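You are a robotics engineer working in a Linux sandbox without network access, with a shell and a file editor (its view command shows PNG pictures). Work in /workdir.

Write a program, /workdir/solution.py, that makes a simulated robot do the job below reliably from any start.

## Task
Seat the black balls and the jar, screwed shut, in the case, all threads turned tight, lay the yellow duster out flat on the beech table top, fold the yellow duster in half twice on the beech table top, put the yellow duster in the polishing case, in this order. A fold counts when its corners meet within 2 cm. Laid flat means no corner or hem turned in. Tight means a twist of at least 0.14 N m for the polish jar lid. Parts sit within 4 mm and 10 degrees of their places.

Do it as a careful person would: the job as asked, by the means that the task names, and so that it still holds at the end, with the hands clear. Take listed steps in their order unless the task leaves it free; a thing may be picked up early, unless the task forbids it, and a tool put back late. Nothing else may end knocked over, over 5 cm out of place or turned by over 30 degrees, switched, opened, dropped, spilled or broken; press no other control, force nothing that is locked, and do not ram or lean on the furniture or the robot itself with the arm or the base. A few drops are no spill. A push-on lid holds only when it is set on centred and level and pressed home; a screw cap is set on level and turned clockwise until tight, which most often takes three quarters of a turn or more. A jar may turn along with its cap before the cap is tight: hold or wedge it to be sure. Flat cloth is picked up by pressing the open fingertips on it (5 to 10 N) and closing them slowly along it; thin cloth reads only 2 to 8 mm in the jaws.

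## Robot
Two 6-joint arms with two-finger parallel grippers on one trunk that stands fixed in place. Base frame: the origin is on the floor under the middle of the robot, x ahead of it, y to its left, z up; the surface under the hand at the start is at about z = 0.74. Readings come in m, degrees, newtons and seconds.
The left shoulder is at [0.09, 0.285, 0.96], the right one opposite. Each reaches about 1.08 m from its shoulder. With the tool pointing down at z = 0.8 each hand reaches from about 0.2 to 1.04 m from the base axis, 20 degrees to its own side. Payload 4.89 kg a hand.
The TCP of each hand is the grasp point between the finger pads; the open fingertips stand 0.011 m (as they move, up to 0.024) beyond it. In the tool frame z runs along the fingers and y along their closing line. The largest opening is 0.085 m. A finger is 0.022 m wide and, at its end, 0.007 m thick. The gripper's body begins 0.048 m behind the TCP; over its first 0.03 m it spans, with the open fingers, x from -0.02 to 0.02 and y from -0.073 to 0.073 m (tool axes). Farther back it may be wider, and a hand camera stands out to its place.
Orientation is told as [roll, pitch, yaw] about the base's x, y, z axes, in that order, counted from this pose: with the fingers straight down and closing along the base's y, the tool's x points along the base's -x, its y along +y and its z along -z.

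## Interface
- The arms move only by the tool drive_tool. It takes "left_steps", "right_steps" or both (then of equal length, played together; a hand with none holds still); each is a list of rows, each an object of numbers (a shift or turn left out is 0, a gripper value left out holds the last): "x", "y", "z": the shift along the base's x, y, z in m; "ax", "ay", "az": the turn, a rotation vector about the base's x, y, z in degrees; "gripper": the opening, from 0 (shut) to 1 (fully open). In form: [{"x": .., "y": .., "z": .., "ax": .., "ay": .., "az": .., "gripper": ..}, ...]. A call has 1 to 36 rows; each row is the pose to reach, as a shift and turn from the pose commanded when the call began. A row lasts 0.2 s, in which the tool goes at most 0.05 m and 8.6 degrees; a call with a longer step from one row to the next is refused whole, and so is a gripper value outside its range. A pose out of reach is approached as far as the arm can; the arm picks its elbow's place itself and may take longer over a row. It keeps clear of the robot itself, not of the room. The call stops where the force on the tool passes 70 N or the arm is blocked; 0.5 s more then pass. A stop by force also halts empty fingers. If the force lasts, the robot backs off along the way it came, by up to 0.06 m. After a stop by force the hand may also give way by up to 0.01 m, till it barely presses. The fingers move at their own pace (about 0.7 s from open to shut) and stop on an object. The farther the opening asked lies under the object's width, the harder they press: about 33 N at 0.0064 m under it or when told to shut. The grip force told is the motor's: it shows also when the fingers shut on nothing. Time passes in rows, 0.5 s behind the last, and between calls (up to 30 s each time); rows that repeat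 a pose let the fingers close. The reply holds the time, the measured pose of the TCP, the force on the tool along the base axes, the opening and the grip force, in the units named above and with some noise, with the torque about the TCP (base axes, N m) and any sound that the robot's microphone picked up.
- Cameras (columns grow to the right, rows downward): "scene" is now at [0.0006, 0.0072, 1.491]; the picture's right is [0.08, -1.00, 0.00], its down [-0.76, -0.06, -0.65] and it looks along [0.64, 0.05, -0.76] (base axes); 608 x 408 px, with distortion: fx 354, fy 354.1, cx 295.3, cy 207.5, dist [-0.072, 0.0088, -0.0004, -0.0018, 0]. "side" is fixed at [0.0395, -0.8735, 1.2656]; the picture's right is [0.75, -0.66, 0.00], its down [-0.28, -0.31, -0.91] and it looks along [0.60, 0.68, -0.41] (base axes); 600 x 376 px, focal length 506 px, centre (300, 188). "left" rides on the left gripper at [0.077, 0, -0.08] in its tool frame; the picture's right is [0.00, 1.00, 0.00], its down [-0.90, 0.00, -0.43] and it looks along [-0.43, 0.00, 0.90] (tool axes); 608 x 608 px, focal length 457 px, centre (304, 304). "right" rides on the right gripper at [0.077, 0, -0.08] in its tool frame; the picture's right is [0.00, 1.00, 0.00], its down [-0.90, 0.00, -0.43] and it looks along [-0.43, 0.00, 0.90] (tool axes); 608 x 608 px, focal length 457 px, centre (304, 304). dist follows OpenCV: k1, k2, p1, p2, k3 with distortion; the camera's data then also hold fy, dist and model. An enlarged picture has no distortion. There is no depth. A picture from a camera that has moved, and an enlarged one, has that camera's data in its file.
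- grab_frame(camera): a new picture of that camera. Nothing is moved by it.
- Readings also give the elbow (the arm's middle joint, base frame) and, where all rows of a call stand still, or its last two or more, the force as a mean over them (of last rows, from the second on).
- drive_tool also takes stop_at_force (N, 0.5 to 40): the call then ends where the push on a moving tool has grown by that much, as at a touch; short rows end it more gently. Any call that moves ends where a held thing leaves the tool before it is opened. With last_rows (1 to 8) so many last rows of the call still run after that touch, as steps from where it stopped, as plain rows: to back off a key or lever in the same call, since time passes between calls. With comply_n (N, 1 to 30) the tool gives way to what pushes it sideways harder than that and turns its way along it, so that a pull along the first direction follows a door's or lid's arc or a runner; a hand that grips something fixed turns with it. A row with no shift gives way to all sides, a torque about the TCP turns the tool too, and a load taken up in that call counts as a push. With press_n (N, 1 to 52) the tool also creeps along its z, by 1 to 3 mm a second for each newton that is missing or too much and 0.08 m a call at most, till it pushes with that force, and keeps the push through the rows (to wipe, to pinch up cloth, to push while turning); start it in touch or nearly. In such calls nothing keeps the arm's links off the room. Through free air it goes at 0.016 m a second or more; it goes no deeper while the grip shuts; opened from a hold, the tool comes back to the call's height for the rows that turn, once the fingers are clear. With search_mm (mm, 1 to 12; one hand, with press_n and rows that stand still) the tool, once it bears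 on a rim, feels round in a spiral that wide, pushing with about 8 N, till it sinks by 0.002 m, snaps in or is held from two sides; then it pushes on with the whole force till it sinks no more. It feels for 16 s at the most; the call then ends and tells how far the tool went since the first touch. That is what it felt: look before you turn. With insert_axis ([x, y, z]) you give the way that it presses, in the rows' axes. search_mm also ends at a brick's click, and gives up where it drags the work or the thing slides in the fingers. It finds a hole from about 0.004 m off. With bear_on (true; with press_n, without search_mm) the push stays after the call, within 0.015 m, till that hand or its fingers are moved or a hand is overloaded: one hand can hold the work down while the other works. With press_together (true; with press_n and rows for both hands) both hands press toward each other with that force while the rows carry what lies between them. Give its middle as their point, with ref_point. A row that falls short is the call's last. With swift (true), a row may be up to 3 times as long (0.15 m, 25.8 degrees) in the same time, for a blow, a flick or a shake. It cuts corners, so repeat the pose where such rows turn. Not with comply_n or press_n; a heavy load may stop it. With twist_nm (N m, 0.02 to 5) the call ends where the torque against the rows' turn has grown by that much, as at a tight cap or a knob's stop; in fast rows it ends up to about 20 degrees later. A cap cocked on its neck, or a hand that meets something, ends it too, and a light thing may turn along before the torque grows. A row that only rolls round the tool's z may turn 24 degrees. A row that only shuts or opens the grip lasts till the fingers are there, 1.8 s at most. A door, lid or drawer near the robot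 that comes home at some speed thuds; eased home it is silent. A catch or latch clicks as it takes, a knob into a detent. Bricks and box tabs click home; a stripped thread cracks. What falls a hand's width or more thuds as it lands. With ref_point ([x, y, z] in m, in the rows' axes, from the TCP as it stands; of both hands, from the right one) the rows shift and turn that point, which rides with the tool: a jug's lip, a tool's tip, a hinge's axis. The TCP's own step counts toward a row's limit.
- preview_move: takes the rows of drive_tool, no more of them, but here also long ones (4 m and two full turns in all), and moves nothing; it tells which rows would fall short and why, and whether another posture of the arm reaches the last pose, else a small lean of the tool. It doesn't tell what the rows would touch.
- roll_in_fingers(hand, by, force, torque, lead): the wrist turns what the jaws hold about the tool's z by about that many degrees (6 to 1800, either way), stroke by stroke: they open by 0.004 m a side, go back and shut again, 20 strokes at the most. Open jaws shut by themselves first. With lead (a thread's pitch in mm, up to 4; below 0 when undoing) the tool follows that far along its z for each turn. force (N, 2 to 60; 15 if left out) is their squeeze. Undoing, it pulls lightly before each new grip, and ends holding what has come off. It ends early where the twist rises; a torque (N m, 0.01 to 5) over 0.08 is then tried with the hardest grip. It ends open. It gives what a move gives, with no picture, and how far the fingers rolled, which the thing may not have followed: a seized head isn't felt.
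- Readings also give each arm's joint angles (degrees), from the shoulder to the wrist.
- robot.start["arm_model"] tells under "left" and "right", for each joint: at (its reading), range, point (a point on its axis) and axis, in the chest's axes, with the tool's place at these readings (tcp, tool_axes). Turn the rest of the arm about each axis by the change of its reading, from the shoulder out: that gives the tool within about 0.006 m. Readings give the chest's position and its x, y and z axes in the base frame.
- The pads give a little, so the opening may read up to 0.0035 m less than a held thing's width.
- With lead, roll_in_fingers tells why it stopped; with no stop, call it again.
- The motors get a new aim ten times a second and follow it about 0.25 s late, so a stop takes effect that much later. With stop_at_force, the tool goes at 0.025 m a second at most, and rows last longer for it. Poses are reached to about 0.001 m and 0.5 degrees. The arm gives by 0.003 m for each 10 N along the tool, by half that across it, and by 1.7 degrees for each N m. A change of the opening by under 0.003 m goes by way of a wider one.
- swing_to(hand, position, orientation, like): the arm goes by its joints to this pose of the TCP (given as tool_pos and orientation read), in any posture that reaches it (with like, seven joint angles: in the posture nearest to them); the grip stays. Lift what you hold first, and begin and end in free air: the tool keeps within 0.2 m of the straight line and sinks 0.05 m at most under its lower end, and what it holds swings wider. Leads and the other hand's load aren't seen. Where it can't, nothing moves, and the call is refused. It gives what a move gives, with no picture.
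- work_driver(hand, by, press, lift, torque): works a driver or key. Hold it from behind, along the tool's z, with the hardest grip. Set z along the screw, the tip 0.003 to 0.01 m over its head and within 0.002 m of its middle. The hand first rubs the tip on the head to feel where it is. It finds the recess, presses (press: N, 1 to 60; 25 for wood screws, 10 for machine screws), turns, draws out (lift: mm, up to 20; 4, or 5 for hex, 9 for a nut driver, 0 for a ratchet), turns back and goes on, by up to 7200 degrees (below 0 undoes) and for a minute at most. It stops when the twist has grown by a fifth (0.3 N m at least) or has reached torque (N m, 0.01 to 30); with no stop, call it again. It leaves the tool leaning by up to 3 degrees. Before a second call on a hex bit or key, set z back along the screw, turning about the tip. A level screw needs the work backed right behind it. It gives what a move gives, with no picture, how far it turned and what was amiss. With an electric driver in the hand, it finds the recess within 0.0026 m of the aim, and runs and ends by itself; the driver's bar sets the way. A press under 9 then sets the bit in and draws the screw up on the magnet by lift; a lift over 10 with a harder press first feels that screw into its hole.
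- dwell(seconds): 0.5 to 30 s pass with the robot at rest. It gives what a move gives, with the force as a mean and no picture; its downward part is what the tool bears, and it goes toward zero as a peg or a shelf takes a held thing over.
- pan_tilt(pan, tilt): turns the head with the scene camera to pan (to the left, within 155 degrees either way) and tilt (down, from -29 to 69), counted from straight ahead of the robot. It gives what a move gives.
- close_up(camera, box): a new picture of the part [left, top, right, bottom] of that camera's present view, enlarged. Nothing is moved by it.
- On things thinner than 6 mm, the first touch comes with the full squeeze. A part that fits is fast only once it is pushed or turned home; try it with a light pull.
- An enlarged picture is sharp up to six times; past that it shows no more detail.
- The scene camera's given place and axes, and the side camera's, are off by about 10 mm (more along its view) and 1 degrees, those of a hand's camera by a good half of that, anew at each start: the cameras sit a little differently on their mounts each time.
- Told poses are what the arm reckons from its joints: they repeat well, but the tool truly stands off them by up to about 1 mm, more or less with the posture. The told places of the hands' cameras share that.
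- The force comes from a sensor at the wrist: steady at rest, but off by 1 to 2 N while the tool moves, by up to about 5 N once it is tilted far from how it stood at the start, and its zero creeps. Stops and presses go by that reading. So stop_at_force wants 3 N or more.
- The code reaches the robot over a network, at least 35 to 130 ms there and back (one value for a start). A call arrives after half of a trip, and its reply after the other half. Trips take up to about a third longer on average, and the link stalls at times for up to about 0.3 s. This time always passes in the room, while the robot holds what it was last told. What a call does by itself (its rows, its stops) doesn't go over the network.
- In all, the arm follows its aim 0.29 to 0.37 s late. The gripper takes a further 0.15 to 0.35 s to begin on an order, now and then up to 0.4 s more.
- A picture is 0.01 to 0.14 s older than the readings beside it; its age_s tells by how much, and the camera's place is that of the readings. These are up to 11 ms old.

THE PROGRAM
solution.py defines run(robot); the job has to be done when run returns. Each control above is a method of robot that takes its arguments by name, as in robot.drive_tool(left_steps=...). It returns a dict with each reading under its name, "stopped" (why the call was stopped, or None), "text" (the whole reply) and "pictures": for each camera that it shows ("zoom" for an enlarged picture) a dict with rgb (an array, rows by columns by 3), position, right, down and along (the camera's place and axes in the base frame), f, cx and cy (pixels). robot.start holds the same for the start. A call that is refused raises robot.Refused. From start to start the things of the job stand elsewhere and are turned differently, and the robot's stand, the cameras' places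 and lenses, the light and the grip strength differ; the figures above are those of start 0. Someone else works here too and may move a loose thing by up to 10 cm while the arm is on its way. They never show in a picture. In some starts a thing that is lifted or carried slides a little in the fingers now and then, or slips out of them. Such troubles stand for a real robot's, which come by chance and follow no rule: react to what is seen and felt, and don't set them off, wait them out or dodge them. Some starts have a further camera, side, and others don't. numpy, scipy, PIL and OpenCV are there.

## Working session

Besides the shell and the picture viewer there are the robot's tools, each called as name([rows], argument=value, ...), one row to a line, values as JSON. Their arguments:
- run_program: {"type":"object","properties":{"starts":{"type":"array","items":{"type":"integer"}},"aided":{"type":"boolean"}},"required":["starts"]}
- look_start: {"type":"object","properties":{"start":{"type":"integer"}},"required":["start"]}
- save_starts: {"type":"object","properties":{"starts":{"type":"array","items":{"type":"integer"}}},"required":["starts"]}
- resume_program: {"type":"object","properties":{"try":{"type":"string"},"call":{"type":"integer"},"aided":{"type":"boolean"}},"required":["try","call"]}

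Start 0 reads:
time: 0.0
left_tool_pos: [0.6342, 0.4112, 1.0006]
left_orientation: [0.0, 0.0, 0.0]
left_ft_force: [0.0, 0.0, 0.0]
left_ft_torque: [0.0, 0.0, 0.0]
left_width: 0.0852
left_grip_force: 0.1
left_joint angles: [-12.6, 12.2, 0.0, 97.7, 109.8, 90.0, -12.6]
left_elbow: [0.149, 0.4331, 1.3751]
right_tool_pos: [0.5121, -0.2277, 1.0306]
right_orientation: [0.0, 0.0, 0.0]
right_ft_force: [0.0, 0.0, 0.0]
right_ft_torque: [0.0, 0.0, 0.0]
right_width: 0.0852
right_grip_force: 0.2
right_joint angles: [7.2, -0.4, 0.0, 107.1, 106.7, 90.0, 7.2]
right_elbow: [0.056, -0.4129, 1.3848]
chest position: [0.0, 0.0001, 0.9601]
chest axes: [[1.0, 0.0, 0.0], [0.0, 1.0, 0.0], [0.0, 0.0, 1.0]]
head pan, tilt: [4.7, 49.7]
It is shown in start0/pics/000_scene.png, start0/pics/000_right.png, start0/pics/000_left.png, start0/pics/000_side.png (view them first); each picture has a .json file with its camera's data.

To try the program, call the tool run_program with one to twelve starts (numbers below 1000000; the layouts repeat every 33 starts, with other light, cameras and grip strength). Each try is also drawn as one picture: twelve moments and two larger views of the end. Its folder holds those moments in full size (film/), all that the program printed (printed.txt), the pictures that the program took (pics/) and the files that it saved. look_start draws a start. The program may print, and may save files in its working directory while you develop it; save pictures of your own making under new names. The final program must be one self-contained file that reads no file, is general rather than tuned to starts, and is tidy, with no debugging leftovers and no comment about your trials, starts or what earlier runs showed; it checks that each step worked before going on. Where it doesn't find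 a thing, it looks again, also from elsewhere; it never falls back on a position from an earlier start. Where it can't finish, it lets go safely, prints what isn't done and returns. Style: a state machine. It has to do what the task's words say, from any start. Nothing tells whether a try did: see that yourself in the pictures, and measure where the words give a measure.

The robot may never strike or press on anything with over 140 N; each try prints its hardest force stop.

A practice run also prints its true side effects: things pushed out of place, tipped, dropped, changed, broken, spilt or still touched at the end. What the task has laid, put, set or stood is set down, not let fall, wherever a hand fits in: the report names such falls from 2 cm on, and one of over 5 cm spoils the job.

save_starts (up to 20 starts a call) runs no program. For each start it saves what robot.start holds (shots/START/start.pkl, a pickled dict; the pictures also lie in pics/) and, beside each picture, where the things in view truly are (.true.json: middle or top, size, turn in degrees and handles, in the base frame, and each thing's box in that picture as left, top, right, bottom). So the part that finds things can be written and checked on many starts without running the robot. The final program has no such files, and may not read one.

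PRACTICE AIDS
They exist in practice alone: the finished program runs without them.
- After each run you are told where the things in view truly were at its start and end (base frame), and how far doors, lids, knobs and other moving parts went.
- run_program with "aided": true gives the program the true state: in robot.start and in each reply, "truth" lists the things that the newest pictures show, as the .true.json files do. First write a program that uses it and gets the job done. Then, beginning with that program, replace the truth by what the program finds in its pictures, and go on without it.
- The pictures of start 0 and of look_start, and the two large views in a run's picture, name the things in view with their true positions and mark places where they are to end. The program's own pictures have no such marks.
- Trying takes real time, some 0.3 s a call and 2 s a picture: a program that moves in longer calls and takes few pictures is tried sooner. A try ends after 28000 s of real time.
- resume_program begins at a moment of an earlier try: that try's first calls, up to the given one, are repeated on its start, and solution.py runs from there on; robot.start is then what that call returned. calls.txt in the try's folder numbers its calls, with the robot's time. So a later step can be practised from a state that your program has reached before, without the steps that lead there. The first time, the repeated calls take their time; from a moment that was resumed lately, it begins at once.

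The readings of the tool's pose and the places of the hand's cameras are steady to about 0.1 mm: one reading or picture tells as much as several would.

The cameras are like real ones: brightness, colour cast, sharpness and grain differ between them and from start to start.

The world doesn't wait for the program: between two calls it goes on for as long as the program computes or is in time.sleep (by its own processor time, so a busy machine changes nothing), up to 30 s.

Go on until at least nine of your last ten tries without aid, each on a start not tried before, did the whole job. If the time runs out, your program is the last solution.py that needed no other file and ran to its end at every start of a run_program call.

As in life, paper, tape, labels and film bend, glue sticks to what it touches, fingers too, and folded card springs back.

```bash
cd /workdir && ls -laR . | head -50 && cat start0/pics/*.json; nproc; free -g; python3 -c "import cv2, scipy, numpy; print(cv2.__version__, scipy.__version__, numpy.__version__)"; python3 --version
```

```text
.:
total 16
drwxr-xr-x  4 agent agent 4096 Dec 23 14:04 .
drwxr-xr-x 22 root  root  4096 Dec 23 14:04 ..
drwxr-xr-x  2 agent agent 4096 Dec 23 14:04 pics
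drwxr-xr-x  3 agent agent 4096 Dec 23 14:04 start0

./pics:
total 8
drwxr-xr-x 2 agent agent 4096 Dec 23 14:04 .
drwxr-xr-x 4 agent agent 4096 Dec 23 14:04 ..

./start0:
total 12
drwxr-xr-x 3 agent agent 4096 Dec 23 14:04 .
drwxr-xr-x 4 agent agent 4096 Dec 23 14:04 ..
drwxr-xr-x 2 agent agent 4096 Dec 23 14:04 pics

./start0/pics:
total 1560
drwxr-xr-x 2 agent agent   4096 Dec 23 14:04 .
drwxr-xr-x 3 agent agent   4096 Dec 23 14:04 ..
-rw-r--r-- 1 agent agent    195 Jan  1  1970 000_left.json
-rw-r--r-- 1 agent agent 386429 Jan  1  1970 000_left.png
-rw-r--r-- 1 agent agent    194 Jan  1  1970 000_right.json
-rw-r--r-- 1 agent agent 511360 Jan  1  1970 000_right.png
-rw-r--r-- 1 agent agent    274 Jan  1  1970 000_scene.json
-rw-r--r-- 1 agent agent 315445 Jan  1  1970 000_scene.png
-rw-r--r-- 1 agent agent    198 Jan  1  1970 000_side.json
-rw-r--r-- 1 agent agent 350533 Jan  1  1970 000_side.png
{"position": [0.5568, 0.4122, 1.0816], "right": [0.0001, 1.0, 0.0019], "down": [0.9022, -0.0009, 0.4313], "along": [0.4313, 0.0016, -0.9022], "f": 457.1, "cx": 304.0, "cy": 304.0, "age_s": 0.033}{"position": [0.4352, -0.2288, 1.1101], "right": [-0.001, 1.0, 0.0017], "down": [0.9024, 0.0002, 0.4308], "along": [0.4308, 0.002, -0.9024], "f": 457.1, "cx": 304.0, "cy": 304.0, "age_s": 0.037}{"position": [0.0006, 0.0072, 1.491], "right": [0.0826, -0.9966, 0.0], "down": [-0.7606, -0.063, -0.6462], "along": [0.644, 0.0534, -0.7632], "f": 354.0, "cx": 295.3, "cy": 207.5, "fy": 354.1, "dist": [-0.072, 0.0088, -0.0004, -0.0018, 0], "model": "radial", "age_s": 0.052}{"position": [0.0395, -0.8735, 1.2656], "right": [0.7473, -0.6645, 0.0], "down": [-0.2751, -0.3093, -0.9103], "along": [0.6049, 0.6802, -0.4139], "f": 506.0, "cx": 300.0, "cy": 188.0, "age_s": 0.06}2
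               total        used        free      shared  buff/cache   available
Mem:               3           0           3           0           0           3
Swap:              0           0           0
4.12.0 1.16.1 2.3.5
Python 3.13.15
```

View /workdir/start0/pics/000_scene.png

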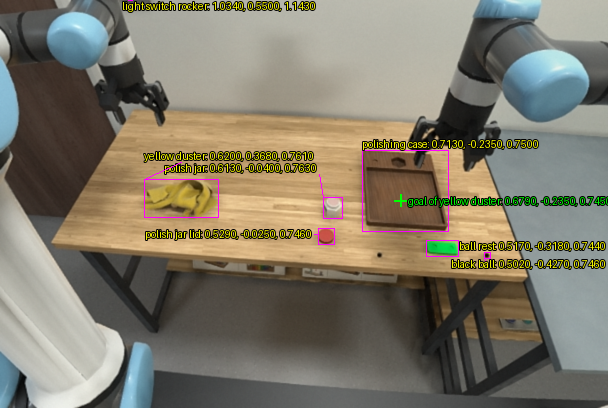

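View /workdir/start0/pics/000_right.png

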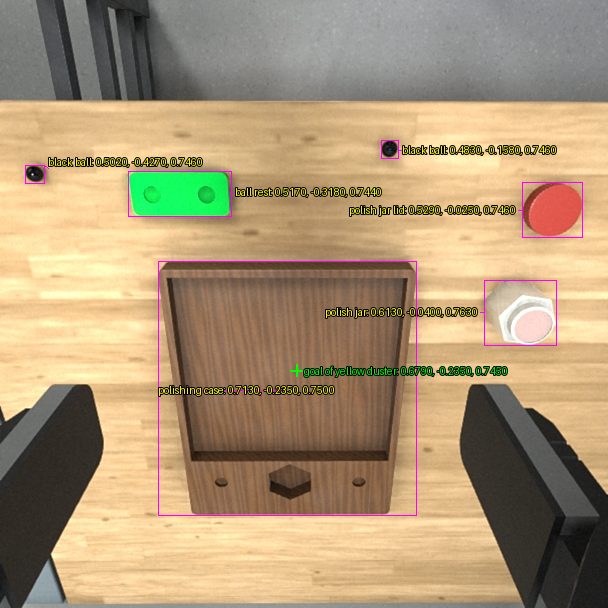

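View /workdir/start0/pics/000_left.png

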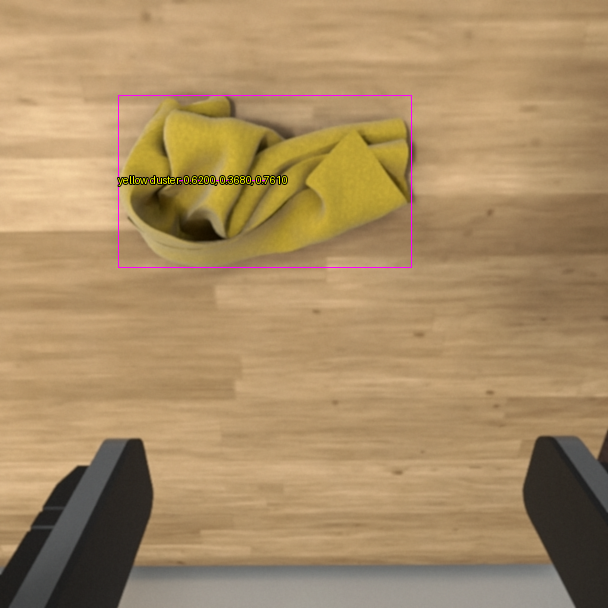

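View /workdir/start0/pics/000_side.png

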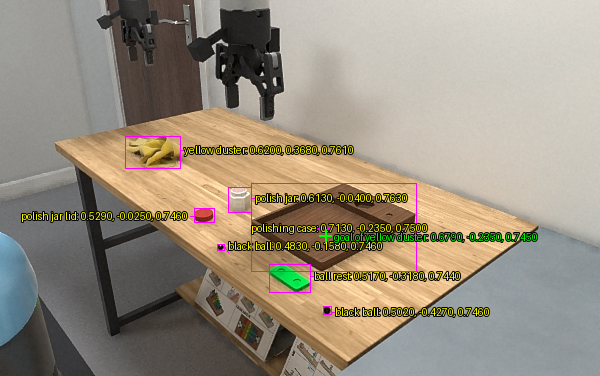

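save_starts(starts=[0,1,2,3,4,5,6,7,8,9,10,11,12,13,14,15,16,17,18,19])

```text
shots/0: start.pkl, pics/000_scene.true.json, pics/000_right.true.json, pics/000_left.true.json, pics/000_side.true.json
shots/1: start.pkl, pics/000_scene.true.json, pics/000_right.true.json, pics/000_left.true.json, pics/000_side.true.json
shots/2: start.pkl, pics/000_scene.true.json, pics/000_right.true.json, pics/000_left.true.json, pics/000_side.true.json
shots/3: start.pkl, pics/000_scene.true.json, pics/000_right.true.json, pics/000_left.true.json, pics/000_side.true.json
shots/4: start.pkl, pics/000_scene.true.json, pics/000_right.true.json, pics/000_left.true.json, pics/000_side.true.json
shots/5: start.pkl, pics/000_scene.true.json, pics/000_right.true.json, pics/000_left.true.json, pics/000_side.true.json
shots/6: start.pkl, pics/000_scene.true.json, pics/000_right.true.json, pics/000_left.true.json, pics/000_side.true.json
shots/7: start.pkl, pics/000_scene.true.json, pics/000_right.true.json, pics/000_left.true.json, pics/000_side.true.json
shots/8: start.pkl, pics/000_scene.true.json, pics/000_right.true.json, pics/000_left.true.json, pics/000_side.true.json
shots/9: start.pkl, pics/000_scene.true.json, pics/000_right.true.json, pics/000_left.true.json, pics/000_side.true.json
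shots/10: start.pkl, pics/000_scene.true.json, pics/000_right.true.json, pics/000_left.true.json, pics/000_side.true.json
shots/11: start.pkl, pics/000_scene.true.json, pics/000_right.true.json, pics/000_left.true.json, pics/000_side.true.json
shots/12: start.pkl, pics/000_scene.true.json, pics/000_right.true.json, pics/000_left.true.json, pics/000_side.true.json
shots/13: start.pkl, pics/000_scene.true.json, pics/000_right.true.json, pics/000_left.true.json, pics/000_side.true.json
shots/14: start.pkl, pics/000_scene.true.json, pics/000_right.true.json, pics/000_left.true.json, pics/000_side.true.json
shots/15: start.pkl, pics/000_scene.true.json, pics/000_right.true.json, pics/000_left.true.json, pics/000_side.true.json
shots/16: start.pkl, pics/000_scene.true.json, pics/000_right.true.json, pics/000_left.true.json, pics/000_side.true.json
shots/17: start.pkl, pics/000_scene.true.json, pics/000_right.true.json, pics/000_left.true.json, pics/000_side.true.json
shots/18: start.pkl, pics/000_scene.true.json, pics/000_right.true.json, pics/000_left.true.json, pics/000_side.true.json
shots/19: start.pkl, pics/000_scene.true.json, pics/000_right.true.json, pics/000_left.true.json, pics/000_side.true.json
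```

```bash
cd /workdir && ls -R shots/0; cat shots/0/pics/000_scene.true.json; echo; cat shots/0/pics/000_right.true.json; python3 -c "
import pickle
d=pickle.load(open('shots/0/start.pkl','rb'))
for k,v in d.items():
    if k=='pictures':
        for c,p in v.items(): print(c,{a:(b if a!='rgb' else b.shape) for a,b in p.items()})
    else: print(k,':',v)
"
```

```text
shots/0:
pics
start.pkl

shots/0/pics:
000_left.json
000_left.png
000_left.true.json
000_right.json
000_right.png
000_right.true.json
000_scene.json
000_scene.png
000_scene.true.json
000_side.json
000_side.png
000_side.true.json
{"time_s": 0.0, "things": [{"name": "polish jar", "centre": [0.613, -0.04, 0.763], "size": [0.042, 0.047, 0.045], "yaw": 111.0, "tilt": 0, "foot_top_z": [0.74, 0.785], "box": [323, 197, 342, 218]}, {"name": "black ball", "centre": [0.502, -0.427, 0.746], "size": [0.013, 0.013, 0.013], "yaw": -173.0, "tilt": 0, "foot_top_z": [0.74, 0.753], "box": [484, 252, 490, 258]}, {"name": "black ball", "centre": [0.483, -0.158, 0.746], "size": [0.013, 0.013, 0.013], "yaw": -74.0, "tilt": 0, "foot_top_z": [0.74, 0.753]}, {"name": "polish jar lid", "centre": [0.529, -0.025, 0.746], "size": [0.041, 0.041, 0.012], "yaw": -83.0, "tilt": 0, "foot_top_z": [0.74, 0.752], "box": [318, 228, 334, 244]}, {"name": "yellow duster", "centre": [0.62, 0.368, 0.761], "corners": [[0.565, 0.316, 0.741], [0.659, 0.298, 0.762], [0.631, 0.476, 0.754], [0.578, 0.466, 0.741]], "top_z": 0.805, "own_corners": [[0.603, 0.38, 0.742], [0.622, 0.272, 0.741], [0.582, 0.434, 0.767], [0.62, 0.468, 0.741]], "lies_open": 0.19, "box": [144, 179, 218, 217]}, {"name": "beech table top", "top": [0.743, 0.08, 0.74], "size": [1.19, 0.574], "yaw": 90.0}, {"name": "polishing case", "top": [0.679, -0.235, 0.745], "size": [0.194, 0.194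], "yaw": -90.0}, {"name": "ball rest", "centre": [0.517, -0.318, 0.744], "size": [0.034, 0.076, 0.008], "yaw": 0.0, "tilt": 0, "foot_top_z": [0.74, 0.748], "box": [426, 240, 458, 256]}, {"name": "polishing case", "centre": [0.713, -0.235, 0.75], "size": [0.21, 0.278, 0.02], "yaw": -90.0, "tilt": 0, "foot_top_z": [0.74, 0.76], "box": [362, 150, 448, 231]}, {"name": "light switch rocker", "centre": [1.034, 0.55, 1.143], "handles": [[1.034, 0.55, 1.123]], "moves": "turns", "axis": [0.0, -1.0, 0.0], "pivot": [1.035, 0.55, 1.143], "now": 7.0, "shut_open": [-7.0, 7.0], "box": [122, -15, 142, -1]}]}
{"time_s": 0.0, "things": [{"name": "polish jar", "centre": [0.613, -0.04, 0.763], "size": [0.042, 0.047, 0.045], "yaw": 111.0, "tilt": 0, "foot_top_z": [0.74, 0.785], "box": [484, 280, 556, 345]}, {"name": "black ball", "centre": [0.502, -0.427, 0.746], "size": [0.013, 0.013, 0.013], "yaw": -173.0, "tilt": 0, "foot_top_z": [0.74, 0.753], "box": [25, 165, 44, 183]}, {"name": "black ball", "centre": [0.483, -0.158, 0.746], "size": [0.013, 0.013, 0.013], "yaw": -74.0, "tilt": 0, "foot_top_z": [0.74, 0.753], "box": [381, 140, 398, 158]}, {"name": "polish jar lid", "centre": [0.529, -0.025, 0.746], "size": [0.041, 0.041, 0.012], "yaw": -83.0, "tilt": 0, "foot_top_z": [0.74, 0.752], "box": [522, 182, 582, 237]}, {"name": "yellow duster", "centre": [0.62, 0.368, 0.761], "corners": [[0.565, 0.316, 0.741], [0.659, 0.298, 0.762], [0.631, 0.476, 0.754], [0.578, 0.466, 0.741]], "top_z": 0.805, "own_corners": [[0.603, 0.38, 0.742], [0.622, 0.272, 0.741], [0.582, 0.434, 0.767], [0.62, 0.468, 0.741]], "lies_open": 0.19}, {"name": "beech table top", "top": [0.743, 0.08, 0.74], "size": [1.19, 0.574], "yaw": 90.0}, {"name": "polishing case", "top": [0.679, -0.235, 0.745], "size": [0.194, 0.194], "yaw":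 -90.0}, {"name": "ball rest", "centre": [0.517, -0.318, 0.744], "size": [0.034, 0.076, 0.008], "yaw": 0.0, "tilt": 0, "foot_top_z": [0.74, 0.748], "box": [128, 171, 231, 216]}, {"name": "polishing case", "centre": [0.713, -0.235, 0.75], "size": [0.21, 0.278, 0.02], "yaw": -90.0, "tilt": 0, "foot_top_z": [0.74, 0.76], "box": [158, 261, 416, 515]}, {"name": "light switch rocker", "centre": [1.034, 0.55, 1.143], "handles": [[1.034, 0.55, 1.123]], "moves": "turns", "axis": [0.0, -1.0, 0.0], "pivot": [1.035, 0.55, 1.143], "now": 7.0, "shut_open": [-7.0, 7.0]}]}stopped : None
text : time: 0.0
left_tool_pos: [0.6342, 0.4112, 1.0006]
left_orientation: [0.0, 0.0, 0.0]
left_ft_force: [0.0, 0.0, 0.0]
left_ft_torque: [0.0, 0.0, 0.0]
left_width: 0.0852
left_grip_force: 0.1
left_joint angles: [-12.6, 12.2, 0.0, 97.7, 109.8, 90.0, -12.6]
left_elbow: [0.149, 0.4331, 1.3751]
right_tool_pos: [0.5121, -0.2277, 1.0306]
right_orientation: [0.0, 0.0, 0.0]
right_ft_force: [0.0, 0.0, 0.0]
right_ft_torque: [0.0, 0.0, 0.0]
right_width: 0.0852
right_grip_force: 0.2
right_joint angles: [7.2, -0.4, 0.0, 107.1, 106.7, 90.0, 7.2]
right_elbow: [0.056, -0.4129, 1.3848]
chest position: [0.0, 0.0001, 0.9601]
chest axes: [[1.0, 0.0, 0.0], [0.0, 1.0, 0.0], [0.0, 0.0, 1.0]]
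head pan, tilt: [4.7, 49.7]
time : 0.0
left_tool_pos : [0.6342, 0.4112, 1.0006]
left_orientation : [0.0, 0.0, 0.0]
left_ft_force : [0.0, 0.0, 0.0]
left_ft_torque : [0.0, 0.0, 0.0]
left_width : 0.0852
left_grip_force : 0.1
left_joint angles : [-12.6, 12.2, 0.0, 97.7, 109.8, 90.0, -12.6]
left_elbow : [0.149, 0.4331, 1.3751]
right_tool_pos : [0.5121, -0.2277, 1.0306]
right_orientation : [0.0, 0.0, 0.0]
right_ft_force : [0.0, 0.0, 0.0]
right_ft_torque : [0.0, 0.0, 0.0]
right_width : 0.0852
right_grip_force : 0.2
right_joint angles : [7.2, -0.4, 0.0, 107.1, 106.7, 90.0, 7.2]
right_elbow : [0.056, -0.4129, 1.3848]
chest position : [0.0, 0.0001, 0.9601]
chest axes : [[1.0, 0.0, 0.0], [0.0, 1.0, 0.0], [0.0, 0.0, 1.0]]
head pan, tilt : [4.7, 49.7]
scene {'position': array([6.000e-04, 7.200e-03, 1.491e+00]), 'right': array([ 0.0826, -0.9966,  0.    ]), 'down': array([-0.7606, -0.063 , -0.6462]), 'along': array([ 0.644 ,  0.0534, -0.7632]), 'f': 354.0, 'cx': 295.3, 'cy': 207.5, 'fy': 354.1, 'dist': array([-0.072 ,  0.0088, -0.0004, -0.0018,  0.    ]), 'model': 'radial', 'age_s': 0.052, 'rgb': (408, 608, 3)}
right {'position': array([ 0.4352, -0.2288,  1.1101]), 'right': array([-0.001 ,  1.    ,  0.0017]), 'down': array([9.024e-01, 2.000e-04, 4.308e-01]), 'along': array([ 0.4308,  0.002 , -0.9024]), 'f': 457.1, 'cx': 304.0, 'cy': 304.0, 'age_s': 0.037, 'rgb': (608, 608, 3)}
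left {'position': array([0.5568, 0.4122, 1.0816]), 'right': array([1.0e-04, 1.0e+00, 1.9e-03]), 'down': array([ 9.022e-01, -9.000e-04,  4.313e-01]), 'along': array([ 0.4313,  0.0016, -0.9022]), 'f': 457.1, 'cx': 304.0, 'cy': 304.0, 'age_s': 0.033, 'rgb': (608, 608, 3)}
side {'position': array([ 0.0395, -0.8735,  1.2656]), 'right': array([ 0.7473, -0.6645,  0.    ]), 'down': array([-0.2751, -0.3093, -0.9103]), 'along': array([ 0.6049,  0.6802, -0.4139]), 'f': 506.0, 'cx': 300.0, 'cy': 188.0, 'age_s': 0.06, 'rgb': (376, 600, 3)}
arm_model : {'left': {'at': [-12.62, 12.15, 0.0, 97.65, 109.84, 90.0, -12.64], 'range': [[-170.0, 170.0], [-95.0, 112.0], [0.0, 0.0], [2.0, 164.0], [-66.0, 273.0], [-170.0, 170.0], [-175.0, 175.0]], 'point': [[0.06, 0.42, 0.0], [0.0901, 0.2853, 0.0], [0.0901, 0.2853, 0.0], [0.1488, 0.4327, 0.4155], [0.5088, 0.5133, 0.2827], [0.5365, 0.3893, 0.2827], [0.6341, 0.4112, 0.1827]], 'axis': [[0.0, 0.0, -1.0], [-0.2184, 0.9759, 0.0], [0.0, 0.0, 0.0], [-0.2184, 0.9759, 0.0], [0.2184, -0.9759, 0.0], [0.9759, 0.2184, 0.0006], [-0.0006, -0.0001, 1.0]], 'slides': [False, False, False, False, False, False, False], 'tcp': [0.6342, 0.4112, 0.0407], 'tool_axes': [[-1.0, 0.0005, -0.0006], [0.0005, 1.0, 0.0001], [0.0006, 0.0001, -1.0]]}, 'right': {'at': [7.2, -0.4, 0.0, 107.08, 106.68, 90.0, 7.17], 'range': [[-170.0, 170.0], [-95.0, 112.0], [0.0, 0.0], [2.0, 164.0], [-66.0, 273.0], [-170.0, 170.0], [-175.0, 175.0]], 'point': [[0.06, -0.42, 0.0], [0.0427, -0.2831, 0.0], [0.0427, -0.2831, 0.0], [0.0562, -0.4134, 0.425], [0.4287, -0.3664, 0.3124], [0.4128, -0.2404, 0.3124], [0.512, -0.2278, 0.2124]], 'axis': [[0.0, 0.0, 1.0], [-0.1253, 0.9921, 0.0], [0.0, 0.0, 0.0], [-0.1253, 0.9921, 0.0], [0.1253, -0.9921, 0.0], [-0.9921, -0.1253, 0.0001], [-0.0001, 0.0, -1.0]], 'slides':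 [False, False, False, False, False, False, False], 'tcp': [0.512, -0.2278, 0.0704], 'tool_axes': [[-1.0, -0.0005, 0.0001], [-0.0005, 1.0, 0.0], [-0.0001, 0.0, -1.0]]}}
```

```bash
cd /workdir && mkdir -p tmp && python3 -c "
import pickle,cv2,numpy as np
for b in range(0,20,6):
    ims=[]
    for s in range(b,b+6):
        if s>=20: ims.append(np.zeros((408,608,3),np.uint8)); continue
        d=pickle.load(open(f'shots/{s}/start.pkl','rb'))
        im=d['pictures']['scene']['rgb'][:,:,::-1].copy()
        print(s,im.shape,list(d['pictures']))
        im=cv2.resize(im,(608,408))
        cv2.putText(im,str(s),(280,30),0,1,(0,0,255),2)
        ims.append(im)
    cv2.imwrite(f'tmp/m{b}.png',np.vstack([np.hstack(ims[i:i+2]) for i in (0,2,4)]))
"
```

```text
0 (408, 608, 3) ['scene', 'right', 'left', 'side']
1 (408, 608, 3) ['scene', 'right', 'left', 'side']
2 (408, 608, 3) ['scene', 'right', 'left', 'side']
3 (408, 608, 3) ['scene', 'right', 'left', 'side']
4 (408, 608, 3) ['scene', 'right', 'left', 'side']
5 (408, 608, 3) ['scene', 'right', 'left', 'side']
6 (408, 608, 3) ['scene', 'right', 'left', 'side']
7 (408, 608, 3) ['scene', 'right', 'left', 'side']
8 (408, 608, 3) ['scene', 'right', 'left', 'side']
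9 (408, 608, 3) ['scene', 'right', 'left', 'side']
10 (408, 608, 3) ['scene', 'right', 'left', 'side']
11 (408, 608, 3) ['scene', 'right', 'left', 'side']
12 (408, 608, 3) ['scene', 'right', 'left', 'side']
13 (408, 608, 3) ['scene', 'right', 'left', 'side']
14 (408, 608, 3) ['scene', 'right', 'left', 'side']
15 (408, 608, 3) ['scene', 'right', 'left', 'side']
16 (408, 608, 3) ['scene', 'right', 'left', 'side']
17 (408, 608, 3) ['scene', 'right', 'left', 'side']
18 (408, 608, 3) ['scene', 'right', 'left', 'side']
19 (408, 608, 3) ['scene', 'right', 'left', 'side']
```

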